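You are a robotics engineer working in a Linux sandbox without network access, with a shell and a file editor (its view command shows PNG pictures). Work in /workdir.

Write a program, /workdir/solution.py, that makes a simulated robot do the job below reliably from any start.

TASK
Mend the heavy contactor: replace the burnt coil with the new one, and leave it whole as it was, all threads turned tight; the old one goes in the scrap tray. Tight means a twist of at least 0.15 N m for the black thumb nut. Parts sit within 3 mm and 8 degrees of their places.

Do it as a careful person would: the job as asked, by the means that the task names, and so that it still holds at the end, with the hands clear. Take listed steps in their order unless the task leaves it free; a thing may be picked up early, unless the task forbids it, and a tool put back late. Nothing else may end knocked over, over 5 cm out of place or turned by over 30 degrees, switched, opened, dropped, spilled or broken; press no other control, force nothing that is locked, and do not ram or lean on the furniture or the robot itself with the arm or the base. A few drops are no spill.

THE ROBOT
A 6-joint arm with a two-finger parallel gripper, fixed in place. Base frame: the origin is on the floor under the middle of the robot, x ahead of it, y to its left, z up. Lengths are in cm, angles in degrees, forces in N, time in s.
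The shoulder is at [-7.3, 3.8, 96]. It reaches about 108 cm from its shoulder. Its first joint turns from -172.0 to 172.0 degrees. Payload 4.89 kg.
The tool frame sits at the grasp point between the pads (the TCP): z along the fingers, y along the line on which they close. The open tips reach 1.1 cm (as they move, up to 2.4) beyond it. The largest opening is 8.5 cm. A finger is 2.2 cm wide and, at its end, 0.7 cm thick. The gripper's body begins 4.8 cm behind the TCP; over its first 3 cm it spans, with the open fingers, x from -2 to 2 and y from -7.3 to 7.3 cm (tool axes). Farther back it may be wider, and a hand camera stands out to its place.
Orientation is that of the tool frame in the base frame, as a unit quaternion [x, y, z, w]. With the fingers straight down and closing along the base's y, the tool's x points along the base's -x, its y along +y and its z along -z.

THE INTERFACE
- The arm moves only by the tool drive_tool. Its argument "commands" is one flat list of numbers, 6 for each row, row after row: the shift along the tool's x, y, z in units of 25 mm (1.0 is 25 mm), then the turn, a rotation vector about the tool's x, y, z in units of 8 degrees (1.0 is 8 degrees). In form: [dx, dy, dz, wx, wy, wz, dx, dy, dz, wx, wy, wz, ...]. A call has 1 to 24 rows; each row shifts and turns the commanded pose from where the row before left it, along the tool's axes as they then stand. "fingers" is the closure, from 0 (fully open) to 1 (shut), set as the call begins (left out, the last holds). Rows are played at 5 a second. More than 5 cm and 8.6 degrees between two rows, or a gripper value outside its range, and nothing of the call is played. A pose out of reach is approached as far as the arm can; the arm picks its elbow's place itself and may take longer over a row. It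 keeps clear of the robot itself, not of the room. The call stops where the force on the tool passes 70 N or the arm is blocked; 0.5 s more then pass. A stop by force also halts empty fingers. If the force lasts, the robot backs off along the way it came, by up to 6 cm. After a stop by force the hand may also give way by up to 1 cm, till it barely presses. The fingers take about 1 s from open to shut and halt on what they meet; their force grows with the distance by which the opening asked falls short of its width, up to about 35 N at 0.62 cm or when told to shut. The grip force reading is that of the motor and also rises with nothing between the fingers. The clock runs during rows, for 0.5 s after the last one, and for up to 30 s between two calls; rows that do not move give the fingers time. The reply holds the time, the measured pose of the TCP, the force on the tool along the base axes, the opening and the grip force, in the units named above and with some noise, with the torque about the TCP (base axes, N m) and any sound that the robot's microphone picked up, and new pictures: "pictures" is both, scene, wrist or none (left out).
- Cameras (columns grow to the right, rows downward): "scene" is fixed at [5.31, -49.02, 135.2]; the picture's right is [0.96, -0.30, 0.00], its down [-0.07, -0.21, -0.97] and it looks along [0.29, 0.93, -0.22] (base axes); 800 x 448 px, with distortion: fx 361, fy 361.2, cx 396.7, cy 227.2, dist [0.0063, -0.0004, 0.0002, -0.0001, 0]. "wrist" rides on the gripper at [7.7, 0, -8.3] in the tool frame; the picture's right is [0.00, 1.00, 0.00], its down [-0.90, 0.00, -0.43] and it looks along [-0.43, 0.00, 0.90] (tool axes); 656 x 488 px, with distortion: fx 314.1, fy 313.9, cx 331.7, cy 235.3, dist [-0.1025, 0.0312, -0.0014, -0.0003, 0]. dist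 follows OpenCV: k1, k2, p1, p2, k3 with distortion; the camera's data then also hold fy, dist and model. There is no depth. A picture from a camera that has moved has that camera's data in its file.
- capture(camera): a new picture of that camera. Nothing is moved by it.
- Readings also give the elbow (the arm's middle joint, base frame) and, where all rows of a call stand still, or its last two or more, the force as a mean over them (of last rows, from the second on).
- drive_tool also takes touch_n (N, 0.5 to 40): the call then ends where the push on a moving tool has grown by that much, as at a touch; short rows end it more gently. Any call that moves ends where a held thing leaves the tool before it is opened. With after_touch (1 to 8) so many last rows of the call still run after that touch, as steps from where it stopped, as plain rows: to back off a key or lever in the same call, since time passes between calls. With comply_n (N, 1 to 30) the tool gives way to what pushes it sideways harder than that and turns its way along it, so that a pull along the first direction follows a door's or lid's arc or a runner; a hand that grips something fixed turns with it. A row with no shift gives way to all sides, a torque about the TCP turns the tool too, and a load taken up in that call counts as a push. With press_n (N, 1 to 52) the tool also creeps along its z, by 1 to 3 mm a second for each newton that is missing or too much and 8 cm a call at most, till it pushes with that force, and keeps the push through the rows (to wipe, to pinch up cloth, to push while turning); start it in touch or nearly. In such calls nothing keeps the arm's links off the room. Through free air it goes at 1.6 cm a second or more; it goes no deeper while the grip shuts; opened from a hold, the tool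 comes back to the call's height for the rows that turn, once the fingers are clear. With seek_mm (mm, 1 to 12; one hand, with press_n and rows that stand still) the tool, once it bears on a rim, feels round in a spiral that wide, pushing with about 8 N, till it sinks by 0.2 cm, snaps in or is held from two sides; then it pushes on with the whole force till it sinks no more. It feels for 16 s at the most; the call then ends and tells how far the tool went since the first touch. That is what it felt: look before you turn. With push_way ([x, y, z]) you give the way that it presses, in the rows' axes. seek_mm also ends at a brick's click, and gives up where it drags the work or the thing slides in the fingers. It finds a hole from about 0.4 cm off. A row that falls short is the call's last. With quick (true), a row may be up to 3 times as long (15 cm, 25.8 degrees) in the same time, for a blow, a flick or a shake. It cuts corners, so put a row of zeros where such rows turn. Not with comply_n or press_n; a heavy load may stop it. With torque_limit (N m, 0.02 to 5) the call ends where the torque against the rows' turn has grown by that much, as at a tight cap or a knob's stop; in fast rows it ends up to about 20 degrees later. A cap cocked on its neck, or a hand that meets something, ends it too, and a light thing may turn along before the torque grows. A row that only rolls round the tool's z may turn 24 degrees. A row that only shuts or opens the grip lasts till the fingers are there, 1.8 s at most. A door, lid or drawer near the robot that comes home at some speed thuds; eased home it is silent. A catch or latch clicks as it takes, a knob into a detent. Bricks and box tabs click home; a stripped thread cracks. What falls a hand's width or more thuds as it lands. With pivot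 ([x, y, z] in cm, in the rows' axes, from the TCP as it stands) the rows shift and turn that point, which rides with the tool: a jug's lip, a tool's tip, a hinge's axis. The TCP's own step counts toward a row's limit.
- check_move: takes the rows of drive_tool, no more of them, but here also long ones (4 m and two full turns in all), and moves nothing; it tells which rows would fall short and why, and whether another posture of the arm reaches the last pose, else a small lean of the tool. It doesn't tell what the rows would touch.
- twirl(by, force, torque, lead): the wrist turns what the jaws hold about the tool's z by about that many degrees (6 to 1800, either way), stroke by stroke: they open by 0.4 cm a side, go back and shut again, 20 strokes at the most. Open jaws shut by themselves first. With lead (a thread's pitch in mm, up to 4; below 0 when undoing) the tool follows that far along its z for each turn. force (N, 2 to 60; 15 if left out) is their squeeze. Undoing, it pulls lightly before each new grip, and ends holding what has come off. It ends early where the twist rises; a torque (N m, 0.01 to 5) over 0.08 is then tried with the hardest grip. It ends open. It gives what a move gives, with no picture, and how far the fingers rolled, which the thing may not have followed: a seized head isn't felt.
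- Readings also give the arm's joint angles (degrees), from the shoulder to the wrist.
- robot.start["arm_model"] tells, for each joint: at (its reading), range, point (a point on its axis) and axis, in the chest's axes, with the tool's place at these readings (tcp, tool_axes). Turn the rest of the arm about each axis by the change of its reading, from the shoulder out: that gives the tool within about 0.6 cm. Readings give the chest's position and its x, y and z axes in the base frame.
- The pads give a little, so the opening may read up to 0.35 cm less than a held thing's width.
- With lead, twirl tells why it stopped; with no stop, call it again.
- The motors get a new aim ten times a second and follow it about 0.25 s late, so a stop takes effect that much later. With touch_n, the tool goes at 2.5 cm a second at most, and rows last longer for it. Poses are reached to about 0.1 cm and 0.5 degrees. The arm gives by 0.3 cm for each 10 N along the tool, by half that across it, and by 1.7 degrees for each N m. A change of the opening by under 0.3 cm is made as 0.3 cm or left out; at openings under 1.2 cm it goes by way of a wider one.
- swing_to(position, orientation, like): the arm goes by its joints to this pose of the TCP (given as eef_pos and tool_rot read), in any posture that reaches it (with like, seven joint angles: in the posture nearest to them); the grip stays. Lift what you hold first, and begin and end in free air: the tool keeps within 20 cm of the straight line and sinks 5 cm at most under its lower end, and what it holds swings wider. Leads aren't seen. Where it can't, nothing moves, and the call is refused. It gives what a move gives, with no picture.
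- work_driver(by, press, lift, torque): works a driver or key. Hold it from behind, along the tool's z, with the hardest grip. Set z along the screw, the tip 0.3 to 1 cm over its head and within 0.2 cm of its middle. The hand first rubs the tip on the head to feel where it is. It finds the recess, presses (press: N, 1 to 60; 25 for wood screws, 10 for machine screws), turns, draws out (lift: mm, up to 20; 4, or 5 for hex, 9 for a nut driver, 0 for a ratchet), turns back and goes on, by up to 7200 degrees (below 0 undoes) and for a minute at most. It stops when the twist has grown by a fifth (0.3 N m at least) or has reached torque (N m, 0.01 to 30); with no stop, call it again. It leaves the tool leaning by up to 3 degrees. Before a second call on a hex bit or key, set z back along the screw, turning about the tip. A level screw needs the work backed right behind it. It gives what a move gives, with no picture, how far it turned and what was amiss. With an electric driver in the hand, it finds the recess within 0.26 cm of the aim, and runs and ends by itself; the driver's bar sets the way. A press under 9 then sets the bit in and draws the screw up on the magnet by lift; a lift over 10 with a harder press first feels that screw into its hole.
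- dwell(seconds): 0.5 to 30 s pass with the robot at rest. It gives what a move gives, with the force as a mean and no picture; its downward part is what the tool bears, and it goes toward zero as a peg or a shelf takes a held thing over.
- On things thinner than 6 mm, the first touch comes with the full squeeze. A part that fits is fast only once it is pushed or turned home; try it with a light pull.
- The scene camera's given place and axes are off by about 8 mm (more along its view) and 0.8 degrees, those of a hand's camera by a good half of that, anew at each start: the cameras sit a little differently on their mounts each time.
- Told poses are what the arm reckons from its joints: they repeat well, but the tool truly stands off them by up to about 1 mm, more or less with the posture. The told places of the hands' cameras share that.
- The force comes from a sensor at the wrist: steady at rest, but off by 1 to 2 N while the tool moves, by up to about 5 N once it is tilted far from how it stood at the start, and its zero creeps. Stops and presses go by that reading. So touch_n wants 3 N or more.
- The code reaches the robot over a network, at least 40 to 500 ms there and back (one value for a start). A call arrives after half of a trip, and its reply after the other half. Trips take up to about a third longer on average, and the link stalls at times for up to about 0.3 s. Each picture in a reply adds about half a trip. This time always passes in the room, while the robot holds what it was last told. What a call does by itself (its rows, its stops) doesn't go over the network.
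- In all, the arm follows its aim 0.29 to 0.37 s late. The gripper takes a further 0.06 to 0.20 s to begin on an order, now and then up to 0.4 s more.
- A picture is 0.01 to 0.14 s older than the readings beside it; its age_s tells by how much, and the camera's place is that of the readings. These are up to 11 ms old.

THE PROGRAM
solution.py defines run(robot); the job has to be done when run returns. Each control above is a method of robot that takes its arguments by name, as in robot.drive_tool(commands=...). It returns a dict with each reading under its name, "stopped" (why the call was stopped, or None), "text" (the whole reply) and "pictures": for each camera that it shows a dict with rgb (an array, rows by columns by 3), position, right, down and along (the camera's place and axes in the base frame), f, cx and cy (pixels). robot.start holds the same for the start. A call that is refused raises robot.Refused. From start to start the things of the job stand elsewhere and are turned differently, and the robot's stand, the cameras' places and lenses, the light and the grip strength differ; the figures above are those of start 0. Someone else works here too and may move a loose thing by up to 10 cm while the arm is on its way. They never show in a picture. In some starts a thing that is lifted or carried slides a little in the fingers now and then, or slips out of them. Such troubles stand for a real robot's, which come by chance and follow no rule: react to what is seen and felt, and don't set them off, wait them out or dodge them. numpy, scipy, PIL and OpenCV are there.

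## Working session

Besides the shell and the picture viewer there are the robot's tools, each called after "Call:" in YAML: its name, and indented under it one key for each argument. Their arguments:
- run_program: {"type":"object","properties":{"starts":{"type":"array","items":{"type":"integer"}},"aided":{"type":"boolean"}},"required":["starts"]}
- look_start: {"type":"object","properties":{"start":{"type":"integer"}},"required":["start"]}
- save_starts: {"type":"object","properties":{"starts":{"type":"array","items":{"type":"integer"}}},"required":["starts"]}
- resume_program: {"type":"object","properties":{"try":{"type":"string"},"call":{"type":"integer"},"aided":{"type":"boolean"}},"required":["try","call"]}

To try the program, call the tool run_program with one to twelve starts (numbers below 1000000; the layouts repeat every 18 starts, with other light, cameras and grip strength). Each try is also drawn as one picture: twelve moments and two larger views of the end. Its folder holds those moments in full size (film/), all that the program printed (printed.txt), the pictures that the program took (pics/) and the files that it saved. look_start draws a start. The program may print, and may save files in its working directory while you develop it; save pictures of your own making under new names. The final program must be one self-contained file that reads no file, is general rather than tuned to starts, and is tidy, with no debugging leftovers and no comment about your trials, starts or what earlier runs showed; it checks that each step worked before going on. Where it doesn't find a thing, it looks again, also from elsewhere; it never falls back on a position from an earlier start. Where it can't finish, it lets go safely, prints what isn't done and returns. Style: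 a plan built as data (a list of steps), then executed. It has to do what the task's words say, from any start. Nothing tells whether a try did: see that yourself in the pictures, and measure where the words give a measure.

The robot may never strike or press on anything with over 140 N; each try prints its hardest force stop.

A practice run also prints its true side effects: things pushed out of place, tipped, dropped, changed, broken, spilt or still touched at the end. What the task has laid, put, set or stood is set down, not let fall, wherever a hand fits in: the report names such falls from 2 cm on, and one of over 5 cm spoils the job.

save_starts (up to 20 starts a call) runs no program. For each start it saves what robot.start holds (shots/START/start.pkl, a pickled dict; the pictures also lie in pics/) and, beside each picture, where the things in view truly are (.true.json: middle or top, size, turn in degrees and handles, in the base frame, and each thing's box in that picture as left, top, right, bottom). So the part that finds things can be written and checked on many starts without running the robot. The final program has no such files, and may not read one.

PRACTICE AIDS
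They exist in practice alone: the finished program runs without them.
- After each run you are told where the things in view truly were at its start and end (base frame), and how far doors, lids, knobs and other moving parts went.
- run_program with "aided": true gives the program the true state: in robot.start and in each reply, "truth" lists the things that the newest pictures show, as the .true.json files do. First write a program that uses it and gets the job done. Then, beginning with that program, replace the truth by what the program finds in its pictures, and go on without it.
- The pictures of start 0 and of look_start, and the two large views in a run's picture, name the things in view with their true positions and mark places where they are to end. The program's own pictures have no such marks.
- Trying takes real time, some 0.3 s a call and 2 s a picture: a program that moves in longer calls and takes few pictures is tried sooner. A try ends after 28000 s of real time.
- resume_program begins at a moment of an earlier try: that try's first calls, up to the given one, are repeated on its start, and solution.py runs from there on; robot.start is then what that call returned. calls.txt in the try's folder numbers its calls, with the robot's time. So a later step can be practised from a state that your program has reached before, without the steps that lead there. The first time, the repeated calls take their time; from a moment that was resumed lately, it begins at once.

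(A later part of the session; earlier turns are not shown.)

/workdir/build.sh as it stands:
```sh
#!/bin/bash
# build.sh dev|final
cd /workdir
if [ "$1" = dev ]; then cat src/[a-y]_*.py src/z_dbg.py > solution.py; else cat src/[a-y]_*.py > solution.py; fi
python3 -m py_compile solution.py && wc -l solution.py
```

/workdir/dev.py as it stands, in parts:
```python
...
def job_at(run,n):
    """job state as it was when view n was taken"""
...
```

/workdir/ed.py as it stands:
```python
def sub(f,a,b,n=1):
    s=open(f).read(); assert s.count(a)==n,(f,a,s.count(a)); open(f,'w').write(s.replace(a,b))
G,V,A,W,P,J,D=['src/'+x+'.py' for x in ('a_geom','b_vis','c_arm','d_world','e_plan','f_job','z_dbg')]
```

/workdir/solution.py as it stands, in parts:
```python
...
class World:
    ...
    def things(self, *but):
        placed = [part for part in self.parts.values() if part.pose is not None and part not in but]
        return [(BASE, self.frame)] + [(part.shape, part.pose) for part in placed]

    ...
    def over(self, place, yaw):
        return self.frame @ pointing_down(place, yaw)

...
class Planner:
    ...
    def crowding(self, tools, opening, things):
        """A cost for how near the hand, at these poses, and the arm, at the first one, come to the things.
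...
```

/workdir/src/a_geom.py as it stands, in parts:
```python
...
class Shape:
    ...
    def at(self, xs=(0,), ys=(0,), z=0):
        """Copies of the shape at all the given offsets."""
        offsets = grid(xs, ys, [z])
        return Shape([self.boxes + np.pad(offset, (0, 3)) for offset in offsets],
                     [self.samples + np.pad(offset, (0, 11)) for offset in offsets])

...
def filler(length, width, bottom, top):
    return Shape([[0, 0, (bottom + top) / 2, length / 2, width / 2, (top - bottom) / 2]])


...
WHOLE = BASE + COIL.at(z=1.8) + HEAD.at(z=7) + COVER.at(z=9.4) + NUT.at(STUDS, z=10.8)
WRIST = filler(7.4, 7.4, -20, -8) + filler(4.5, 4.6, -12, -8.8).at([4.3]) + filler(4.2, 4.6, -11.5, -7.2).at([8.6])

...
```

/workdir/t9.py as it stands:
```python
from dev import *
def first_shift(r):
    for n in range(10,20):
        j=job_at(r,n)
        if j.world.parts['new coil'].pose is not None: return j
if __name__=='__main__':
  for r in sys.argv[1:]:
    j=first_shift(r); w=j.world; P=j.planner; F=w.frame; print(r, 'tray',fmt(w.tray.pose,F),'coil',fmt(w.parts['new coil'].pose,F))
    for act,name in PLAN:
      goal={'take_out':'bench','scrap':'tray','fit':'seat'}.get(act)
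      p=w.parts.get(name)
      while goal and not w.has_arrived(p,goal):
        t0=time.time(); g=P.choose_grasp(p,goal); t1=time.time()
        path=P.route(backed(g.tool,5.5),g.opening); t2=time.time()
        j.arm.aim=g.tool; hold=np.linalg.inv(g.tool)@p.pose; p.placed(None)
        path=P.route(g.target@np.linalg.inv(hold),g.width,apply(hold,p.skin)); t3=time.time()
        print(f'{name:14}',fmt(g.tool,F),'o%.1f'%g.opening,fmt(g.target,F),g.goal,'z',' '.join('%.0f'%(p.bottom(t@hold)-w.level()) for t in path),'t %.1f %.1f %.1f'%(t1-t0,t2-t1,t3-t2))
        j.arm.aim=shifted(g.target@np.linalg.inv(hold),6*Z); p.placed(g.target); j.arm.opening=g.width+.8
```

```bash
cd /workdir && cat src/c_arm.py src/f_job.py
```

```text
# --------------------------------------------------------------------------------------------- arm

FULL_OPENING = 8.5

Posture = collections.namedtuple('Posture', 'first last spare joints')


class Unfinished(Exception):
    """The job cannot go on."""


def pointing_down(place, yaw, pitch=0.0):
    """A tool pose with the fingers down and the camera looking along `yaw`; `pitch` lowers the camera."""
    return pose(place, yaw, 180 - pitch)


def lean_and_yaw(tool):
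    """A tool pose as a turn about the vertical and then a lean (a level rotation vector)."""
    lean = turn_onto(-Z, tool[:3, 2])
    return lean, heading(Rotation.from_rotvec(-lean, degrees=True).apply(-tool[:3, 0]))


def closure(opening):
    return float(np.clip(1 - opening / FULL_OPENING, 0, 1))


def thinned(path, step):
    """The fewest of the poses, the last among them, that lie at most `step` and 8 degrees apart."""
    kept = [path[0]]
    for before, tool in zip(path, path[1:]):
        if np.linalg.norm(tool[:3, 3] - kept[-1][:3, 3]) > step or angle_between(tool, kept[-1]) > 8.2:
            kept.append(before)
    return kept + [path[-1]]


def nearest_on(path, place):
    """The pose along the path that lies nearest to the place."""
    between = [shifted(a, share * (b - a)[:3, 3]) for a, b in zip(path, path[1:]) for share in np.linspace(0, 1, 26)]
    return min(between, key=lambda tool: np.linalg.norm(tool[:3, 3] - place))


class Arm:
    """Drives the tool along lists of poses and keeps track of the pose last commanded."""

    def __init__(self, robot):
        self.robot, self.mount = robot, np.zeros(6)
        model = robot.start['arm_model']
        points, axes = np.array(model['point']), np.array(model['axis'])
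        self.shoulder = points[0] + robot.start['chest position']
        self.upper_arm, self.forearm = np.linalg.norm(np.cross(points[[1, 3]] - points[[3, 4]], axes[1]), axis=1)
        self.stretch = self.upper_arm + self.forearm
        self.side_offset = (points[6] - points[0]) @ axes[1]
        self.wrist_length = abs((points[6] - points[4]) @ axes[5])
        self.tool_length = abs((model['tcp'] - points[5]) @ axes[6])
        self.note(robot.start)
        self.aim = self.tool

    def note(self, reply):
        self.reply, self.opening = reply, reply['gripper_width']
        self.tool = pose(reply['eef_pos'])
        self.tool[:3, :3] = Rotation.from_quat(reply['tool_rot']).as_matrix()

    def posture(self, tool):
        """For a tool pose: the first and last joints' angles, the reach to spare, and the places of the
        wrist's three joints and the elbow."""
        outer = tool[:3, 3] - self.tool_length * tool[:3, 2]
        out = outer - self.shoulder
        first = heading(out) - np.degrees(np.arcsin(min(1, self.side_offset / np.hypot(*out[:2]))))
        side = along(first + 90)
        link = unit(np.cross(tool[:3, 2], side))
        inner = outer - self.wrist_length * link
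        end = inner - self.side_offset * side
        reach, way = np.linalg.norm(end - self.shoulder), unit(end - self.shoulder)
        ahead = (reach ** 2 + self.upper_arm ** 2 - self.forearm ** 2) / (2 * reach)
        elbow = self.shoulder + ahead * way + np.sqrt(max(0, self.upper_arm ** 2 - ahead ** 2)) * np.cross(way, side)
        last = heading([-link @ tool[:3, 0], link @ tool[:3, 1]])
        return Posture(first, last, self.stretch - reach, np.array([outer, inner, end, elbow]))

    def glide(self, start, end, step=4.0, turn_step=8.0):
        """Poses from start to end, turning the way that the last joint's range allows."""
        (lean, yaw), (end_lean, end_yaw) = lean_and_yaw(start), lean_and_yaw(end)
        before, after = self.posture(start), self.posture(end)
        turn = after.first - after.last - before.first + before.last
        turn += wrap(end_yaw - yaw - turn)
        shift, tip = end[:3, 3] - start[:3, 3], end_lean - lean
        count = int(max(np.linalg.norm(shift) / step, (abs(turn) + np.linalg.norm(tip)) / turn_step)) + 1
        shares = np.arange(1, count + 1)[:, None] / count
        turned = nudged(pointing_down(start[:3, 3], yaw), shares * [*shift, 0, 0, turn])
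        return list(nudged(turned, np.pad(lean + shares * tip, ((0, 0), (3, 0)))))

    def follow(self, path, look=False, **options):
        """Drive through the poses; tells whether the tool got to the last one."""
        path = [self.aim, *path] + [path[-1]] * (2 if look else 0)
        changes = [np.linalg.inv(a) @ b for a, b in zip(path, path[1:])]
        rows = [[*(c[:3, 3] / 2.5), *(Rotation.from_matrix(c[:3, :3]).as_rotvec(degrees=True) / 8)] for c in changes]
        for first in range(0, len(rows), 24):
            pictures = 'wrist' if look and first + 24 >= len(rows) else 'none'
            commands = np.ravel(rows[first:first + 24]).tolist()
            self.note(self.robot.drive_tool(commands=commands, pictures=pictures, **options))
            if self.reply['stopped']:
                break
        error = self.tool[:3, 3] - path[-1][:3, 3]
        if self.reply['stopped'] or np.linalg.norm(error) > 1.0 or angle_between(self.tool, path[-1]) > 5:
            on_path = "row's line" in (self.reply['stopped'] or '')
            self.aim = nearest_on(path, self.tool[:3, 3]) if on_path else self.tool
            return False
        self.aim = path[-1]
        if look and np.linalg.norm(self.reply['wrist_force']) < 4:
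            twist = Rotation.from_matrix(self.tool[:3, :3] @ self.aim[:3, :3].T).as_rotvec(degrees=True)
            self.aim = nudged(self.aim, 0.2 * np.concatenate([error, twist]))
        return True

    def move(self, end, step=4.0, **options):
        return self.follow(self.glide(self.aim, end, step), **options)

    def rise(self, height, step=2.0, **options):
        return self.move(shifted(self.aim, height * Z), step, **options)

    def set_fingers(self, opening):
        self.note(self.robot.drive_tool(commands=[0.0] * 6, fingers=closure(opening)))

    def twirl(self, **options):
        self.note(self.robot.twirl(**options))
        self.aim = self.tool

    def view(self):
        """The view that came with the last reply, or else a new one."""
        if 'wrist' not in (self.reply.get('pictures') or {}):
            self.note(self.robot.drive_tool(commands=[0.0] * 6, pictures='wrist'))
        return View(self.reply['pictures']['wrist'], self.tool, self.opening, self.mount)


# --------------------------------------------------------------------------------------------- job

NUT_TORQUE = 0.25       # N m
THREAD_PITCH = 1.0      # mm
LOOSE_AT_FIRST = ('scrap tray', 'new coil')
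ATTEMPTS = 16           # at bringing one part to its goal

# Views of the contactor and the bench: the TCP's place in the contactor's frame and the way that the camera looks.
FAR_VIEWS = [((-10, -3, 26), 90), ((12, -3, 26), 90), ((12, 1, 26), -90), ((-10, 1, 26), -90)]
NEAR_VIEWS = [((0, 1, 19), -90), ((0, 0, 19), 0), ((0, -1, 19), 90), ((0, 0, 19), 180)]
OUTER_VIEWS = [[((u, -3, 26), 90), ((u, -1, 26), -90)] for u in (-30, 32)]
SEAT_WIGGLE = [(0, 0), (0.09, 0), (-0.09, 0), (0, 0.09), (0, -0.09), (0.2, 0), (-0.2, 0), (0, 0.2), (0, -0.2)]


class Job:
    def __init__(self, robot):
        self.arm, self.world = Arm(robot), World()
        self.planner = Planner(self.world, self.arm)
        self.load = self.hold = self.grip_width = None      # the part in the hand, its pose there, its width
        self.fitted = []
        self.has_dropped = False

    # ---- looking

    def look(self, spot=None, opening=FULL_OPENING):
        """Take the empty hand to the spot, if one is given, and take a view."""
        arm = self.arm
        for _ in range(0 if spot is None else 2):
            path = self.planner.route(spot, max(opening, arm.opening))
            if arm.aim[2, 3] < self.world.level() + TRAVEL_HEIGHT - 3:
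                arm.move(path[0], 3.0)
            path = arm.glide(arm.aim, path[0]) + path[1:] + arm.glide(path[-1], spot, 3.0)
            if arm.follow(path, look=True, fingers=closure(opening)):
                break
        else:
            if spot is not None:
                raise Unfinished('the arm cannot get to where it should')
        view = arm.view()
        self.world.review(view)
        return view

    def look_over(self, entries):
        spots = [self.planner.within_reach(self.world.over(*entry)) for entry in entries]
        return [self.look(spot) for spot in spots if abs(self.arm.posture(spot).last) < 172]

    def inspect(self, part, guesses, attitudes):
        """Look closely at each guessed place until one proves to hold the part."""
        tried = []
        for guess, _ in guesses:
            centre = part.middle(guess)
            if len(tried) < 3 and all(np.linalg.norm(centre - other) > 2 for other in tried):
                tried.append(centre)
                views = [self.look(spot) for spot in self.planner.vantage(centre, TRAVEL_HEIGHT + 1.5)]
                for where, rating in self.world.locate(part, views, centre, 3, attitudes, [guess])[:1]:
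                    if rating > FOUND:
                        turned = part.last_pose is not None and where[:3, 0] @ part.last_pose[:3, 0] < 0
                        part.placed(where @ pose(yaw=180 * turned))
                        return True
        return False

    def sweeps(self, part):
        """Views of the part's last place and then of all the bench, with the centre and radius of what they cover."""
        world = self.world
        if part.last_pose is not None:
            centre = np.array([*part.last_pose[:2, 3], world.level() + 1])
            yield [self.look(spot) for spot in self.planner.vantage(centre, TRAVEL_HEIGHT + 9)], centre, 14
        for entries in [FAR_VIEWS, NEAR_VIEWS] + OUTER_VIEWS:
            yield self.look_over(entries), apply(world.frame, np.mean([place for place, _ in entries], axis=0)), 24

    def search(self, part):
        """Look for a part until it is found; tells whether it was."""
        part.placed(None)
        for views, centre, radius in self.sweeps(part):
            self.clear_doubts(larger_than=part.size.prod())
            if self.inspect(part, self.world.locate(part, views, centre, radius, part.attitudes), part.attitudes):
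                return True
        return False

    def clear_doubts(self, larger_than=0):
        """Find the parts again that were missing from a view, unless something else hid them."""
        for part in self.world.parts.values():
            if part.size.prod() > larger_than and part.doubt is not None:
                if self.world.is_missing(part, part.doubt) and not self.search(part):
                    part.placed(part.last_pose)
                part.doubt = None

    def catch_up(self, part):
        """Find the part if its place is unknown, and whatever else has been moved."""
        if (part.pose is None or self.world.is_missing(part, part.doubt)) and not self.search(part):
            raise Unfinished('the part is nowhere to be seen')
        self.clear_doubts()

    def touch(self, spot, reach):
        """Lower the finger tips from `reach` over the spot to as far under it; tells whether they met something."""
        self.look(backed(spot, reach), FEELER)
        return not self.arm.rise(-2 * reach, 0.2, touch_n=4)

    def feel_height(self, place, reach):
        """How far above this place, given in the contactor's frame, the finger tips meet something."""
        arm, world = self.arm, self.world
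        spots = [world.over(np.add(place, tip_reach(FEELER) * Z), yaw) for yaw in (0, 180)]
        spot = min(spots, key=lambda spot: self.planner.strain(spot) - spot[:3, 0] @ arm.aim[:3, 0])
        self.touch(spot, reach)
        height = (arm.tool - spot)[2, 3]
        arm.rise(4)
        return height

    # ---- handling

    def is_holding(self):
        return self.arm.opening > self.grip_width - 0.7

    def let_go(self):
        """Open the fingers a little and draw the hand back."""
        arm = self.arm
        self.load.fallen = not self.is_holding()
        self.has_dropped |= self.load.fallen
        arm.set_fingers(self.grip_width + 0.8)
        self.load.last_pose, self.load = arm.tool @ self.hold, None
        arm.move(backed(arm.aim, APPROACH), 2.0, look=True)

    def pick(self, part, grasp):
        """Take the part, looking at it on the way. Tells whether it is in the hand."""
        arm, world, planned = self.arm, self.world, part.pose
        view = self.look(backed(grasp.tool, APPROACH), grasp.opening)
        if not world.confirm(part, view, planned, 1.5):
            return False
        if np.abs(apply(part.pose, part.skin) - apply(planned, part.skin)).max() > 0.5:
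            return False
        tool = part.pose @ np.linalg.inv(planned) @ grasp.tool
        near = backed(tool, APPROACH - 0.5)
        arrived = arm.follow(arm.glide(arm.aim, near, 0.5) + arm.glide(near, tool, 0.5), look=True, touch_n=6)
        arrived = arrived or (tool - arm.tool)[:3, 3] @ tool[:3, 2] < 0.2
        where, share = world.fit_level(part, part.pose, arm.view(), 0.3) if arrived else (None, 0)
        if share < 0.2:
            part.placed(None)
            arm.move(backed(arm.aim, APPROACH), 2.0)
            return False
        part.placed(where if share > SEEN else part.pose)
        arm.set_fingers(grasp.width - 0.9)
        self.load, self.grip_width, self.hold = part, grasp.width, np.linalg.inv(grasp.tool) @ planned
        self.hold[[0, 2], 3] += (part.middle(np.linalg.inv(arm.tool) @ part.pose) - part.middle(self.hold))[[0, 2]]
        on_thread = part.shape is NUT and world.is_seated(part, part.pose)
        part.placed(None)
        if abs(arm.opening - grasp.width) > 0.4:
            self.grip_width = max(arm.opening, grasp.width)
            self.let_go()
            return False
        return self.unscrew() if on_thread else True

    def unscrew(self):
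        arm = self.arm
        for _ in range(8):
            arm.twirl(by=-1800, force=20, lead=-THREAD_PITCH)
            if arm.opening < self.grip_width + 0.3:
                arm.set_fingers(self.grip_width - 0.9)
                if arm.rise(1.0, 0.4, touch_n=10) or not self.is_holding():
                    return True
        self.let_go()
        raise Unfinished('the nut does not come off')

    def carry(self, target):
        """Bring the load to over the target. Tells whether it is still in the hand."""
        arm = self.arm
        path = self.planner.route(target @ np.linalg.inv(self.hold), self.grip_width, apply(self.hold, self.load.skin))
        return arm.follow(arm.glide(arm.aim, path[0], 2.2) + path[:1] + path) and self.is_holding()

    def feel_down(self, target, slack):
        """Lower the load till it touches; tells whether it is then within `slack` of the target's height."""
        arm = self.arm
        tool = target @ np.linalg.inv(self.hold)
        start = shifted(tool, (arm.aim[2, 3] - tool[2, 3]) * Z)
        near = shifted(tool, min(0.4, start[2, 3] - tool[2, 3]) * Z)
        path = arm.glide(arm.aim, start, 0.3) + arm.glide(start, near, 0.48) + arm.glide(near, shifted(tool, -Z), 0.2)
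        arm.follow(path, touch_n=7)
        if self.is_holding() and arm.tool[2, 3] - tool[2, 3] > slack - 0.08:
            self.measure_slide()
        return self.is_holding() and (arm.tool @ self.hold)[2, 3] - target[2, 3] < slack

    def measure_slide(self):
        """See how far the load has slid down between the fingers."""
        view, shape, things = self.arm.view(), self.load.shape, self.world.things()
        assumed = view.tool @ self.hold
        poses = nudged(assumed, grid([0], [0], np.arange(-1.8, 0.6, 0.05), [0], [0], [0]))
        start = Matcher(shape, [view], things).best(poses, 0.08)[0]
        fit = refine(shape, start, [view], things, [0.02, 0.02, 0.2, 0, 0, 0], (3, 2))
        if agreement(shape, fit, [view], things)[0] > 0.4:
            self.hold = np.linalg.inv(view.tool) @ shifted(assumed, (fit - assumed)[2, 3] * Z)

    def set_down(self, target, goal):
        """Set the load down at the target, without letting go. Tells whether it rests there."""
        if goal != 'seat':
            return self.feel_down(target, 1.0)
        for shift in SEAT_WIGGLE:
            if self.feel_down(shifted(target, self.world.frame[:3, :2] @ shift), 0.3):
                return True
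            if not (self.is_holding() and self.arm.rise(0.5) and self.is_holding()):
                break
        return False

    def put_aside(self):
        """Get rid of the load safely, on a free spot of the bench."""
        part, planner, things = self.load, self.planner, self.world.things()
        lying = self.arm.aim @ self.hold
        lying = pose(yaw=-heading(lying[:, 0])) @ shifted(lying, -lying[:3, 3] * [1, 1, 0] - part.bottom(lying) * Z)
        for _, spot in itertools.islice(planner.free_spots(part, things, part.size[:2]), 3 * self.is_holding()):
            targets = [spot @ pose(yaw=turn) @ lying for turn in (0, 180, 90, 270)[:4 if part.round else 2]]
            costs = [planner.leaving(part, target @ np.linalg.inv(self.hold), self.grip_width) for target in targets]
            target = targets[np.argmin(costs)]
            if (self.carry(target) and self.set_down(target, 'bench')) or not self.is_holding():
                break
        self.let_go()

    def slide_clear(self, part):
        """Slide a part away from its neighbours, with the finger tips on its top."""
        arm = self.arm
        start, end = self.planner.choose_slide(part)
        if self.touch(start, 1.5):
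            arm.move(shifted(arm.aim, (end - start)[:3, 3]), 0.4, press_n=6)
            arm.aim = arm.tool
        arm.rise(4)
        part.placed(None)

    def shift(self, part, goal):
        """One try at moving a part to its goal, or a step toward it."""
        grasp = self.planner.choose_grasp(part, goal)
        if grasp is None:
            self.slide_clear(part)
        elif not self.pick(part, grasp):
            self.planner.failed.append(grasp.tool)
        elif self.carry(grasp.target) and self.set_down(grasp.target, grasp.goal):
            self.let_go()
            offset = (part.last_pose - grasp.target)[:3, 3] * [1, 1, 0]
            self.world.confirm(part, self.arm.view(), shifted(grasp.target, offset), 0.6)
            stack = apply(self.world.frame, 5 * Z)
            self.look(None if grasp.goal == goal else self.planner.vantage(stack, TRAVEL_HEIGHT + 5)[0])
        else:
            self.put_aside()

    def bring(self, part, goal):
        """Get a part to its goal, whatever happens to it on the way, and see that it is there.
        A part that has merely fallen into place is set down anew."""
        world = self.world
        for attempt in range(ATTEMPTS + 1):
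            self.catch_up(part)
            below = self.fitted[:self.fitted.index(part)] if goal == 'seat' else []
            loose = [other for other in below if not world.has_arrived(other, 'seat')]
            if loose:
                self.bring(part, 'bench')
                self.bring(loose[0], 'seat')
            elif world.has_arrived(part, goal) and (goal == 'bench' or not part.fallen):
                return
            elif attempt < ATTEMPTS:
                self.shift(part, goal)
        raise Unfinished('the part would not get to its place')

    def fetch_tray_back(self):
        """Pull the tray home by its wall if a falling part has pushed it away."""
        arm, world, tray, opening = self.arm, self.world, self.world.tray, 1.8
        self.catch_up(tray)
        homes = [tray.first_pose @ pose(yaw=turn) for turn in tray.turns]
        home = min(homes, key=lambda home: angle_between(home, tray.pose))
        if self.has_dropped and (np.linalg.norm((home - tray.pose)[:3, 3]) > 3 or angle_between(home, tray.pose) > 20):
            walls = [pose(yaw=90 * i) @ pose((width / 2 - 0.15) * Y) for i, width in enumerate(tray.size[[1, 0, 1, 0]])]
            grips = [wall @ pointing_down((1.2 + tip_reach(0)) * Z, turn) for wall in walls for turn in (0, 180)]
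            pulls = [(0, tray.pose @ grip, home @ grip) for grip in grips]
            start, end = self.planner.easiest(pulls, opening, world.things(tray))
            self.look(backed(start, APPROACH), opening)
            if arm.move(start, 0.5, touch_n=6):
                arm.set_fingers(0)
                arm.follow(arm.glide(arm.aim, end, 0.4, 3.0), touch_n=10)
                arm.set_fingers(opening)
            arm.rise(APPROACH)
            tray.placed(home)
            self.search(tray)

    def screw_down(self, nut):
        """Run a nut down its stud and pull it tight. Tells whether it is tight on its seat."""
        arm = self.arm
        place = np.add(nut.seat, (NUT_START + 0.15 + tip_reach(nut.size[0])) * Z)
        tool = max((self.world.over(place, yaw) for yaw in (0, 180)), key=lambda tool: tool[:3, 0] @ arm.aim[:3, 0])
        self.look(backed(tool, 4), nut.size[0] + 1.2)
        tight = False
        for _ in range(7 if arm.move(tool, 0.5, touch_n=6) else 0):
            arm.twirl(by=1800, force=20, lead=THREAD_PITCH, torque=NUT_TORQUE)
            tight = 'torque asked' in (arm.reply['stopped'] or '')
            if tight:
                break
        arm.set_fingers(nut.size[0] + 1.6)
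        arm.rise(4)
        return tight and abs(self.feel_height(np.add(nut.seat, nut.size[2] * Z), 2.0)) < 0.25

    def give_up(self):
        """Set down whatever is held and take the hand clear."""
        if self.load:
            self.put_aside()
        self.arm.rise(5)

    # ---- the steps of the plan

    def find(self, _):
        """Sweep the camera round the robot until it shows the contactor."""
        arm, world = self.arm, self.world
        bearing, height = heading(arm.aim[:3, 3] - arm.shoulder), max(arm.aim[2, 3], arm.shoulder[2] + 16)
        arm.rise(height - arm.aim[2, 3], fingers=0.0)
        angles = sorted(span(84, 28), key=lambda angle: abs(angle - 0.65 * bearing))
        for radius, angle in itertools.product((58, 68, 48), angles):
            path = [arm.aim]
            for way in np.linspace(heading(arm.aim[:3, 3] - arm.shoulder), angle, 4)[1:]:
                path += arm.glide(path[-1], pointing_down([*arm.shoulder[:2], height] + radius * along(way), way, 8))
            arm.follow(path[1:], look=True)
            found = find_contactor(arm.view())
            if found is not None:
                world.frame = found if found[:3, 1] @ (found[:3, 3] - arm.shoulder) > 0 else found @ pose(yaw=180)
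                return
        raise Unfinished('the contactor is nowhere to be seen')

    def anchor(self, frame):
        """Take this as the pose of the contactor, with all its parts in place."""
        world = self.world
        world.frame, world.bench = frame, BenchMap(frame)
        for name, part in world.parts.items():
            if name not in LOOSE_AT_FIRST:
                part.placed(world.seat(part))

    def measure(self, subject):
        """Fix the contactor's pose and the camera's mount, map the bench, and find the tray and the new coil."""
        arm, world = self.arm, self.world
        for _ in range(3):
            self.anchor(world.frame)
            views = self.look_over(FAR_VIEWS + NEAR_VIEWS)
            frame = calibrate(world.frame, views)
            if frame is not None:
                break
            arm.mount[:] = 0
            self.find(subject)
        else:
            raise Unfinished('the contactor does not look as it should')
        self.anchor(frame)
        cover = world.parts['arc cover']
        error = self.feel_height(np.add(cover.seat, cover.size[2] * Z), 3.5)
        if abs(error) > 3:
            raise Unfinished('the cover is not where it was seen')
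        arm.mount[:3] += error * views[0].told[2, :3]
        self.anchor(refine(WHOLE, shifted(world.frame, error * Z), views, [], [1, 1, 0, 0, 0, 2] + [0.5] * 6, (2, 1.5)))
        for name in LOOSE_AT_FIRST:
            world.bench.learn(views, world.things())
            part = world.parts[name]
            guesses = world.locate(part, views[:4], world.frame[:3, 3], 34, UPRIGHT)
            if not (self.inspect(part, guesses, UPRIGHT) or self.search(part)):
                raise Unfinished(f'the {name} is nowhere to be seen')
        world.bench.learn(views, world.things())
        world.survey = views[:4], world.things()
        for part in world.parts.values():
            part.first_pose = part.pose

    def take_out(self, name):
        self.bring(self.world.parts[name], 'bench')

    def scrap(self, name):
        self.bring(self.world.parts[name], 'tray')

    def fit(self, name):
        self.fitted.append(self.world.parts[name])
        self.bring(self.world.parts[name], 'seat')

    def tighten(self, name):
        nut = self.world.parts[name]
        for _ in range(3):
            if self.screw_down(nut):
                nut.placed(self.world.seat(nut))
                return
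            nut.placed(None)
            self.bring(nut, 'bench')
            self.bring(nut, 'seat')
        raise Unfinished('the nut did not come tight on its seat')

    def check(self, _):
        """See that the burnt coil is still in the tray and the contactor whole; this leaves the hand clear."""
        world = self.world
        self.look_over(FAR_VIEWS[:2])
        self.fetch_tray_back()
        self.bring(world.parts['burnt coil'], 'tray')
        if agreement(WHOLE, world.frame, self.look_over(FAR_VIEWS[1::-1]), [])[0] < 0.6:
            raise Unfinished('the contactor does not look whole')


PLAN = [
    ('find', 'contactor'),
    ('measure', 'contactor'),
    ('take_out', 'left nut'),
    ('take_out', 'right nut'),
    ('take_out', 'arc cover'),
    ('take_out', 'terminal head'),
    ('take_out', 'magnet carrier'),
    ('take_out', 'left spring'),
    ('take_out', 'right spring'),
    ('scrap', 'burnt coil'),
    ('fit', 'new coil'),
    ('fit', 'right spring'),
    ('fit', 'left spring'),
    ('fit', 'magnet carrier'),
    ('fit', 'terminal head'),
    ('fit', 'arc cover'),
    ('fit', 'right nut'),
    ('tighten', 'right nut'),
    ('fit', 'left nut'),
    ('tighten', 'left nut'),
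    ('check', 'contactor'),
]


def run(robot):
    job = Job(robot)
    for index, (action, subject) in enumerate(PLAN):
        try:
            getattr(job, action)(subject)
        except (Unfinished, robot.Refused, ValueError) as trouble:
            print(f'Stopped at "{action} {subject}": {trouble}.')
            print('Not done:', '; '.join(' '.join(step) for step in PLAN[index:]))
            job.give_up()
            return
    print('The coil is replaced and the contactor is whole and tight again.')
```

```bash
cd /workdir && sed -n 28,75p src/e_plan.py && cat dev.py && ls runs | tail -60
```

```text
class Planner:
    """Chooses viewpoints, routes, places to put things, and grasps."""

    def __init__(self, world, arm):
        self.world, self.arm = world, arm
        self.failed = []        # tool poses at which a part could not be taken

    # ---- what the arm can do

    def strain(self, *tools):
        """A cost for poses near the ends of the arm's reach or of its last joint's range."""
        postures = [self.arm.posture(tool) for tool in tools]
        spare, last = min(posture.spare for posture in postures), max(abs(posture.last) for posture in postures)
        return max(0, 3 - spare) + FORBIDDEN * (spare < 0.6 or last > 168)

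    def within_reach(self, tool, spare=1.5):
        while self.arm.posture(tool).spare < spare:
            tool = shifted(tool, -0.5 * unit((tool[:3, 3] - self.arm.shoulder) * [1, 1, 0]))
        return tool

    def arm_points(self, tool):
        """Points along the wrist and the outer half of the forearm."""
        joints = self.arm.posture(tool).joints
        between = [joints[i] + share * (joints[i + 1] - joints[i])
                   for i, shares in enumerate([(0, 0.5), (0, 0.5), (0, 0.15, 0.3, 0.45)]) for share in shares]
        return np.array(between)

    def crowding(self, tools, opening, things):
        """A cost for how near the hand, at these poses, and the arm, at the first one, come to the things.
        The studs are thin enough to pass between the hand's points, so they are tested against its shape."""
        bench, (points, room, shape) = self.world.bench, hand_model(round(float(opening), 1))
        hand, arm = np.vstack(apply(np.array(tools), points)), self.arm_points(tools[0])
        gap = np.minimum(gaps(hand, things), hand[:, 2] - self.world.level() + 0.1)
        arm_gap = np.minimum(gaps(arm, things, 2 * ARM_RADIUS), arm[:, 2] - self.world.level()).min() - ARM_RADIUS
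        stud_gap = gaps(apply(self.world.frame, STUD_AXES), [(shape, tool) for tool in tools]).min() - 0.3
        behind = max(0, bench.lift_needed(bench.grown_backdrop(0), hand),
                     bench.lift_needed(bench.grown_backdrop(ARM_RADIUS - 2), arm))
        return (15 * max(0, (np.tile(room, len(tools)) - gap).max(), 0.5 - stud_gap) + 3 * max(0, 1.5 - arm_gap)
                + 5 * behind + FORBIDDEN * (min(gap.min(), arm_gap, stud_gap) < 0))

    def vantage(self, point, distance):
        """Two tool poses for views of a point from different sides."""
        world, chosen = self.world, []
        height = max(point[2] + distance - 6, world.level() + distance)
        poses = [self.within_reach(pointing_down([*point[:2], height] + back * along(yaw), yaw))
                 for back in (0, -4) for yaw in world.yaw() + np.arange(0, 360, 45)]

import glob,pickle,sys,json,time
src=''.join(open(f).read() for f in sorted(glob.glob('/workdir/src/[a-y]_*.py')))
exec(compile(src,'core','exec'))
def load(f): return pickle.load(open(f'/workdir/runs/{f}.pkl','rb'))
def mkview(f,mount):
    d=load(f); T=pose(d['p']); T[:3,:3]=d['R']; v=View(d['pic'],T,d['w'],mount); v.truth=d.get('truth'); return v
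def overlay(view,items,others=(),sc=3,half=None,centre=None,reach=2,gamma=0.7):
    im=np.asarray(view.lens['rgb'])[:,:,::-1]
    allp=np.vstack([view.project(apply(T,s.skin(9))) for s,T in items])
    c=(allp.max(0)+allp.min(0))/2 if centre is None else np.array(centre)
    half=np.ptp(allp,axis=0)/2+10 if half is None else np.array(half)
    o=c-half
    im=cv2.warpAffine(im,np.array([[sc,0,-sc*o[0]],[0,sc,-sc*o[1]]],float),tuple(int(x) for x in 2*half*sc),flags=cv2.INTER_CUBIC)
    im=(255*(im/255.)**gamma).astype(np.uint8).copy()
    for s,T in items:
        oth=[(a,b) for a,b in list(items)+list(others) if b is not T]
        idx,edge,inw,w=view.find_edges(s,T,oth,reach)
        p=view.project(apply(T,s.place[idx])); g=((p-edge)*inw).sum(1)
        for q,gg,ww in zip(p,g,w):
            col=(255,0,0) if ww<0.1 else (0,220,0) if abs(gg)<0.7 else (0,0,255)
            cv2.circle(im,tuple(int(round(x*16)) for x in (q-o)*sc),20,col,-1,cv2.LINE_AA,4)
    return im
def tile(ims,cols,name='v.png'):
    h=max(i.shape[0] for i in ims); w=max(i.shape[1] for i in ims)
    ims=[np.pad(i,((0,h-i.shape[0]),(0,w-i.shape[1]),(0,0))) for i in ims]
    while len(ims)%cols: ims.append(np.zeros_like(ims[0]))
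    cv2.imwrite('/workdir/'+name,np.vstack([np.hstack(ims[i:i+cols]) for i in range(0,len(ims),cols)]))
def lv(run,n,mount=None):
    d=load(f'{run}/v{n}'); d['pic']['rgb']=cv2.imdecode(d['pic']['rgb'],1)
    v=View(d['pic'],d['tool'],d['w'],d['mount'] if mount is None else mount); v.d=d; v.n=n; v.truth=d['truth']; return v
class FakeRobot:
    Refused=RuntimeError
    def __init__(s,i=0): s.start=pickle.load(open(f'/workdir/shots/{i}/start.pkl','rb'))
def job_at(run,n):
    """job state as it was when view n was taken"""
    import os
    j=Job(FakeRobot()); w=j.world; v=lv(run,n); w.frame=v.d['frame']; j.arm.mount=v.mount; j.arm.aim=j.arm.tool=v.tool; j.arm.opening=v.d['w']
    for k,(p,l) in v.d['poses'].items(): w.parts[k].pose,w.parts[k].last_pose=p,l
    w.bench=BenchMap(w.frame); f=f'/workdir/runs/{run}/bench.pkl'
    if not os.path.exists(f):
        V=[]
        for k in range(20):
            u=lv(run,k,v.mount)
            if u.d['frame'] is not None and len(V)<8: V.append(u)
        w.bench.learn(V,job_things(run)); pickle.dump((w.bench.to_rim,w.bench.backdrop,w.bench.wood),open(f,'wb'))
    w.bench.to_rim,w.bench.backdrop,w.bench.wood=pickle.load(open(f,'rb'))
    try: _survey(j,run)
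    except Exception as e: print('no survey',e)
    return j
def job_things(run):
    P=make_parts(); d=load(f'{run}/v16'); return [(BASE,d['frame'])]+[(P[k].shape,p) for k,(p,l) in d['poses'].items() if p is not None]
def fmt(T,F=None):
    T=T if F is None else np.linalg.inv(F)@T
    return '<%.2f %.2f %.2f y%.1f t%.1f>'%(*T[:3,3],heading(T[:,0]),tilt(T))

_z=open('/workdir/src/z_dbg.py').read(); _pk=pickle; exec(_z[_z.index('def _survey'):_z.index('_init=Job')])
def job_state(run,call):
    j=job_at(run,16); w=j.world; d=load(f'{run}/state{call}'); j.arm.aim=j.arm.tool=d['aim']
    for k,(p,l) in d['poses'].items(): w.parts[k].pose,w.parts[k].last_pose=p,l
    return j
017_start300
018_start400
018_start401
018_start402
018_start403
018_start404
018_start405
018_start406
018_start407
018_start408
018_start409
019_start500
019_start501
019_start502
019_start503
019_start504
019_start505
019_start506
019_start507
019_start508
019_start509
019_start510
019_start511
020_start600
020_start601
020_start602
020_start603
020_start604
020_start605
020_start606
020_start607
020_start608
020_start609
021_start700
021_start701
021_start702
021_start703
021_start704
021_start705
021_start706
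021_start707
021_start708
021_start709
021_start710
021_start711
022_start1000
022_start1001
022_start1002
022_start1003
022_start1004
022_start1005
022_start1006
022_start1007
022_start1008
022_start1009
022_start1010
022_start1011
023_start1000
024_start1000
025_start1001
```

```bash
cd /workdir && (python3 t9.py 019_start500 019_start503 021_start700 021_start705 > /tmp/before.txt 2>&1) && python3 - <<'E'
from ed import *
sub(G, "WRIST = filler(7.4, 7.4, -20, -8) + filler(4.5, 4.6, -12, -8.8).at([4.3]) + filler(4.2, 4.6, -11.5, -7.2).at([8.6])",
"WRIST = (filler(7.4, 7.4, -20, -8) + filler(2.0, 3.0, -12, -8.3).at([-4.4])\n         + filler(4.5, 4.6, -12, -8.8).at([4.3]) + filler(4.2, 4.6, -11.5, -7.2).at([8.6]))")
E
python3 t9.py 019_start500 019_start503 021_start700 021_start705 > /tmp/after.txt 2>&1; cut -c1-140 /tmp/after.txt | head -20; echo; diff <(sed 's/ t [0-9. ]*$//' /tmp/before.txt) <(sed 's/ t [0-9. ]*$//' /tmp/after.txt) | cut -c1-150
```

```text
019_start500 tray <2.01 11.98 0.00 y177.4 t0.0> coil <20.25 1.87 0.00 y-131.5 t0.0>
left nut       <-5.10 0.00 13.44 y-0.0 t180.0> o4.0 <-11.00 -8.00 0.00 y0.0 t0.0> bench z 13 13 12 10 8 5 4 t 0.7 0.0 0.1
right nut      <5.10 0.00 13.44 y-0.0 t180.0> o4.0 <21.00 -6.00 0.00 y0.0 t0.0> bench z 13 13 11 9 7 4 4 4 4 4 t 0.6 0.1 0.1
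arc cover      <-0.00 0.00 12.00 y-0.0 t180.0> o4.6 <15.00 -12.00 0.00 y0.0 t0.0> bench z 13 13 13 11 11 8 6 4 4 4 t 0.4 0.1 0.1
terminal head  <-0.00 0.00 9.22 y-0.0 t180.0> o7.2 <-0.00 -11.00 0.00 y0.0 t0.0> bench z 13 13 12 10 8 6 4 4 t 0.2 0.1 0.1
magnet carrier <-0.00 0.00 8.04 y-0.0 t180.0> o5.6 <14.00 -5.00 0.00 y0.0 t0.0> bench z 13 13 13 13 12 11 9 6 5 t 0.3 0.0 0.1
left spring    <-2.00 0.00 7.28 y-0.0 t180.0> o3.1 <-12.00 4.00 0.00 y0.0 t0.0> bench z 9 9 9 9 9 7 5 4 t 0.3 0.1 0.0
right spring   <2.00 0.00 7.28 y-0.0 t180.0> o3.1 <11.00 4.00 0.00 y0.0 t0.0> bench z 9 9 9 9 9 8 6 4 t 0.2 0.1 0.0
burnt coil     <-0.00 0.00 4.35 y-0.0 t180.0> o6.2 <2.01 11.98 0.40 y-2.6 t0.0> tray z 8 8 8 7 5 4 4 t 0.3 0.0 0.1
new coil       <20.25 1.87 2.55 y48.5 t180.0> o6.2 <-0.00 0.00 1.80 y180.0 t0.0> seat z 4 4 4 4 5 7 8 10 9 9 8 8 8 t 0.2 0.1 0.1
right spring   <11.00 4.00 2.68 y-0.0 t180.0> o3.1 <2.00 0.00 4.60 y0.0 t0.0> seat z 4 6 8 9 9 9 9 9 t 0.2 0.0 0.0
left spring    <-12.00 4.00 2.68 y-0.0 t180.0> o3.1 <-2.00 0.00 4.60 y0.0 t0.0> seat z 4 5 7 9 9 9 9 9 t 0.2 0.1 0.0
magnet carrier <14.00 -5.00 2.64 y-0.0 t180.0> o5.6 <-0.00 0.00 5.40 y0.0 t0.0> seat z 5 8 10 12 12 13 13 13 13 t 0.1 0.1 0.1
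terminal head  <-0.00 -11.00 2.22 y-0.0 t180.0> o7.2 <-0.00 0.00 7.00 y0.0 t0.0> seat z 4 5 7 9 11 13 13 13 t 0.2 0.0 0.1
arc cover      <15.00 -12.00 2.60 y-0.0 t180.0> o4.6 <-0.00 0.00 9.40 y0.0 t0.0> seat z 4 4 4 6 8 11 11 13 13 13 t 0.2 0.1 0.1
right nut      <21.00 -6.00 2.64 y-0.0 t180.0> o4.0 <5.10 0.00 11.40 y0.0 t0.0> seat z 4 4 4 4 5 7 9 11 13 13 t 0.4 0.1 0.1
left nut       <-11.00 -8.00 2.64 y-0.0 t180.0> o4.0 <-5.10 0.00 11.40 y0.0 t0.0> seat z 4 5 8 10 12 13 13 t 0.5 0.1 0.1
019_start503 tray <18.02 -6.52 0.00 y-180.0 t0.0> coil <19.83 11.13 0.00 y140.7 t0.0>
left nut       <-5.10 0.00 13.44 y0.0 t180.0> o4.0 <-11.00 8.00 0.00 y-0.0 t0.0> bench z 13 13 12 10 8 5 4 t 0.6 0.0 0.1
right nut      <5.10 -0.00 13.44 y0.0 t180.0> o4.0 <10.00 9.00 0.00 y-0.0 t0.0> bench z 13 13 11 9 7 5 4 4 4 4 t 0.6 0.1 0.1

8c8
< right spring   <2.00 0.00 7.28 y-0.0 t180.0> o3.1 <11.00 1.00 0.00 y0.0 t0.0> bench z 12 13 13 12 10 8
---
> right spring   <2.00 0.00 7.28 y-0.0 t180.0> o3.1 <11.00 4.00 0.00 y0.0 t0.0> bench z 9 9 9 9 9 8 6 4
11c11
< right spring   <11.00 1.00 2.68 y-0.0 t180.0> o3.1 <2.00 0.00 4.60 y0.0 t0.0> seat z 8 10 12 13 13 12
---
> right spring   <11.00 4.00 2.68 y-0.0 t180.0> o3.1 <2.00 0.00 4.60 y0.0 t0.0> seat z 4 6 8 9 9 9 9 9
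54,60c54,60
< right nut      <5.10 -0.00 13.44 y0.0 t180.0> o4.0 <12.00 3.00 0.00 y-0.0 t0.0> bench z 13 13 11 9 7 4 4
< arc cover      <0.00 -0.00 12.00 y0.0 t180.0> o4.6 <-11.00 9.00 0.00 y-0.0 t0.0> bench z 13 13 13 12 11 8 6 4
< terminal head  <0.00 -0.00 9.22 y0.0 t180.0> o7.2 <0.00 -11.00 0.00 y-0.0 t0.0> bench z 13 13 12 10 8 6 4 4
< magnet carrier <0.00 -0.00 8.04 y0.0 t180.0> o5.6 <-13.00 -9.00 0.00 y-0.0 t0.0> bench z 13 13 13 13 11 9 6 4 4
< left spring    <-2.00 -0.00 7.28 y0.0 t180.0> o3.1 <-12.00 4.00 0.00 y-0.0 t0.0> bench z 9 9 9 9 9 7 5 4
< right spring   <2.00 0.00 7.28 y0.0 t180.0> o3.1 <-12.00 -0.00 0.00 y45.0 t0.0> bench z 9 9 11 13 13 13 12 10 8
< burnt coil     <0.00 -0.00 4.35 y0.0 t180.0> o6.2 <17.99 -6.50 0.40 y-0.0 t0.0> tray z 8 8 8 8 9 9 6 4 4 4 4
---
> right nut      <5.10 -0.00 13.44 y135.0 t180.0> o4.0 <13.00 3.00 0.00 y-0.0 t0.0> bench z 13 13 12 10 8 5 4 4
> arc cover      <0.00 -0.00 12.00 y-180.0 t180.0> o4.6 <-11.00 9.00 0.00 y-0.0 t0.0> bench z 13 13 13 12 11 8 6 4
> terminal head  <0.00 -0.00 9.22 y-180.0 t180.0> o7.2 <0.00 -11.00 0.00 y-0.0 t0.0> bench z 13 13 12 10 8 6 4 4
> magnet carrier <0.00 -0.00 8.04 y-180.0 t180.0> o5.6 <-13.00 -9.00 0.00 y-0.0 t0.0> bench z 13 13 13 13 11 9 6 4 4
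> left spring    <-2.00 -0.00 7.28 y-180.0 t180.0> o3.1 <-12.00 -0.00 0.00 y-0.0 t0.0> bench z 12 13 13 12 10 8 6
> right spring   <2.00 0.00 7.28 y-180.0 t180.0> o3.1 <-11.00 4.00 0.00 y-0.0 t0.0> bench z 9 9 9 9 8 7 5 4 4 4 4
> burnt coil     <0.00 -0.00 4.35 y-180.0 t180.0> o6.2 <17.99 -6.50 0.40 y-0.0 t0.0> tray z 8 8 8 8 9 9 6 4 4 4 4
62,63c62,63
< right spring   <-12.00 -0.00 2.68 y-180.0 t180.0> o3.1 <2.00 0.00 4.60 y45.0 t0.0> seat z 7 9 11 13 13 13 11 9 9
< left spring    <-12.00 4.00 2.68 y-180.0 t180.0> o3.1 <-2.00 -0.00 4.60 y-0.0 t0.0> seat z 4 5 7 9 9 9 9 9
---
> right spring   <-11.00 4.00 2.68 y-180.0 t180.0> o3.1 <2.00 0.00 4.60 y-0.0 t0.0> seat z 4 4 4 4 6 7 9 9 9 9 9
> left spring    <-12.00 -0.00 2.68 y-180.0 t180.0> o3.1 <-2.00 -0.00 4.60 y-0.0 t0.0> seat z 6 8 10 12 13 13 12
67c67
< right nut      <12.00 3.00 2.64 y0.0 t180.0> o4.0 <5.10 -0.00 11.40 y-0.0 t0.0> seat z 4 5 8 10 12 13 13
---
> right nut      <13.00 3.00 2.64 y135.0 t180.0> o4.0 <5.10 -0.00 11.40 y-0.0 t0.0> seat z 4 6 8 10 12 13 13
```

```bash
cd /workdir && R="021_start702 021_start703 021_start704 021_start705 021_start706 021_start707 021_start708 021_start709 021_start710 021_start711 020_start604 020_start605 020_start606 020_start607 019_start500 019_start501 019_start502 019_start503" && nproc && mkdir -p /tmp/pl && echo $R | tr ' ' '\n' | xargs -P 4 -I{} sh -c 'timeout 200 python3 t9.py {} > /tmp/pl/{}.txt 2>&1'; for r in $R; do echo "$r lines $(wc -l < /tmp/pl/$r.txt) leaning $(awk 'NR>1' /tmp/pl/$r.txt | grep -vc 't180.0> o') err $(grep -c Error /tmp/pl/$r.txt)"; done; cut -c1-130 /tmp/pl/020_start604.txt
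```

```text
2
021_start702 lines 17 leaning 0 err 0
021_start703 lines 18 leaning 1 err 0
021_start704 lines 17 leaning 0 err 0
021_start705 lines 17 leaning 0 err 0
021_start706 lines 17 leaning 0 err 0
021_start707 lines 17 leaning 0 err 0
021_start708 lines 17 leaning 0 err 0
021_start709 lines 17 leaning 0 err 0
021_start710 lines 17 leaning 0 err 0
021_start711 lines 17 leaning 0 err 0
020_start604 lines 17 leaning 0 err 0
020_start605 lines 17 leaning 0 err 0
020_start606 lines 17 leaning 0 err 0
020_start607 lines 17 leaning 0 err 0
019_start500 lines 17 leaning 0 err 0
019_start501 lines 17 leaning 0 err 0
019_start502 lines 17 leaning 0 err 0
019_start503 lines 17 leaning 0 err 0
020_start604 tray <19.70 2.32 0.00 y-91.4 t0.0> coil <-14.22 9.86 0.00 y-156.1 t0.0>
left nut       <-5.10 0.00 13.44 y-180.0 t180.0> o4.0 <-11.00 4.00 0.00 y-0.0 t0.0> bench z 13 13 11 9 6 4 t 2.6 0.1 0.1
right nut      <5.10 0.00 13.44 y-180.0 t180.0> o4.0 <11.00 7.00 0.00 y-0.0 t0.0> bench z 13 13 12 10 8 5 4 t 2.3 0.1 0.1
arc cover      <0.00 0.00 12.00 y180.0 t180.0> o4.6 <15.00 -9.00 0.00 y-0.0 t0.0> bench z 13 13 11 11 9 7 7 6 5 4 4 4 t 0.7 0.1 0.
terminal head  <0.00 0.00 9.22 y180.0 t180.0> o7.2 <0.00 -11.00 0.00 y-0.0 t0.0> bench z 13 13 12 10 8 6 4 4 t 0.4 0.1 0.1
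magnet carrier <0.00 0.00 8.04 y180.0 t180.0> o5.6 <0.00 10.00 0.00 y-0.0 t0.0> bench z 13 13 11 9 7 5 4 t 0.5 0.1 0.1
left spring    <-2.00 0.00 7.28 y-180.0 t180.0> o3.1 <-12.00 -2.00 0.00 y-0.0 t0.0> bench z 9 9 9 9 9 8 6 4 4 t 0.6 0.1 0.1
right spring   <2.00 0.00 7.28 y0.0 t180.0> o3.1 <11.00 -3.00 0.00 y-0.0 t0.0> bench z 9 9 9 9 9 8 6 5 t 1.1 0.3 0.1
burnt coil     <0.00 0.00 4.35 y-0.0 t180.0> o6.2 <19.70 2.32 0.40 y-1.4 t0.0> tray z 8 8 8 8 9 10 9 8 6 4 4 4 4 t 0.8 0.1 0.2
new coil       <-14.22 9.86 2.55 y23.9 t180.0> o6.2 <0.00 0.00 1.80 y180.0 t0.0> seat z 4 4 4 4 5 6 8 8 8 8 8 t 0.3 0.2 0.2
right spring   <11.00 -3.00 2.68 y0.0 t180.0> o3.1 <2.00 0.00 4.60 y-0.0 t0.0> seat z 5 7 9 9 9 9 9 9 t 0.6 0.1 0.1
left spring    <-12.00 -2.00 2.68 y-180.0 t180.0> o3.1 <-2.00 0.00 4.60 y-0.0 t0.0> seat z 4 5 7 9 9 9 9 9 9 t 0.7 0.3 0.1
magnet carrier <0.00 10.00 2.64 y180.0 t180.0> o5.6 <0.00 0.00 5.40 y-0.0 t0.0> seat z 4 5 7 9 11 13 13 t 0.3 0.1 0.1
terminal head  <0.00 -11.00 2.22 y180.0 t180.0> o7.2 <0.00 0.00 7.00 y-0.0 t0.0> seat z 4 5 7 9 11 13 13 13 t 0.4 0.1 0.1
arc cover      <15.00 -9.00 2.60 y180.0 t180.0> o4.6 <0.00 0.00 9.40 y-0.0 t0.0> seat z 4 4 4 5 6 7 7 9 11 12 13 13 t 0.6 0.1 0.2
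right nut      <11.00 7.00 2.64 y-180.0 t180.0> o4.0 <5.10 0.00 11.40 y-0.0 t0.0> seat z 4 4 4 6 8 10 12 13 13 t 2.0 0.1 0.1
left nut       <-11.00 4.00 2.64 y-180.0 t180.0> o4.0 <-5.10 0.00 11.40 y-0.0 t0.0> seat z 4 6 9 11 13 13 t 1.6 0.2 0.1
```

```bash
cd /workdir && ls cfg.json extra.py 2>/dev/null; ./build.sh final && awk 'length>120' solution.py | wc -l && cp -r src old/src_v5e && cp solution.py old/final_v5e.py && md5sum solution.py && grep -nE "open\(|pickle|truth|import os|cfg" solution.py; python3 - <<'E'
from dev import *
j=job_at('020_start604',16); w=j.world
for yaw in (0,180):
    t=w.over((11,0,2.64),yaw)
    print(yaw, round(j.planner.crowding([t],3.2,w.things(w.parts['left nut'],w.tray)),1))
E
```

```text
1670 solution.py
0
fe39d7b63149004c277ef6cb487ebe01  solution.py
0 120.4
180 112.5
```

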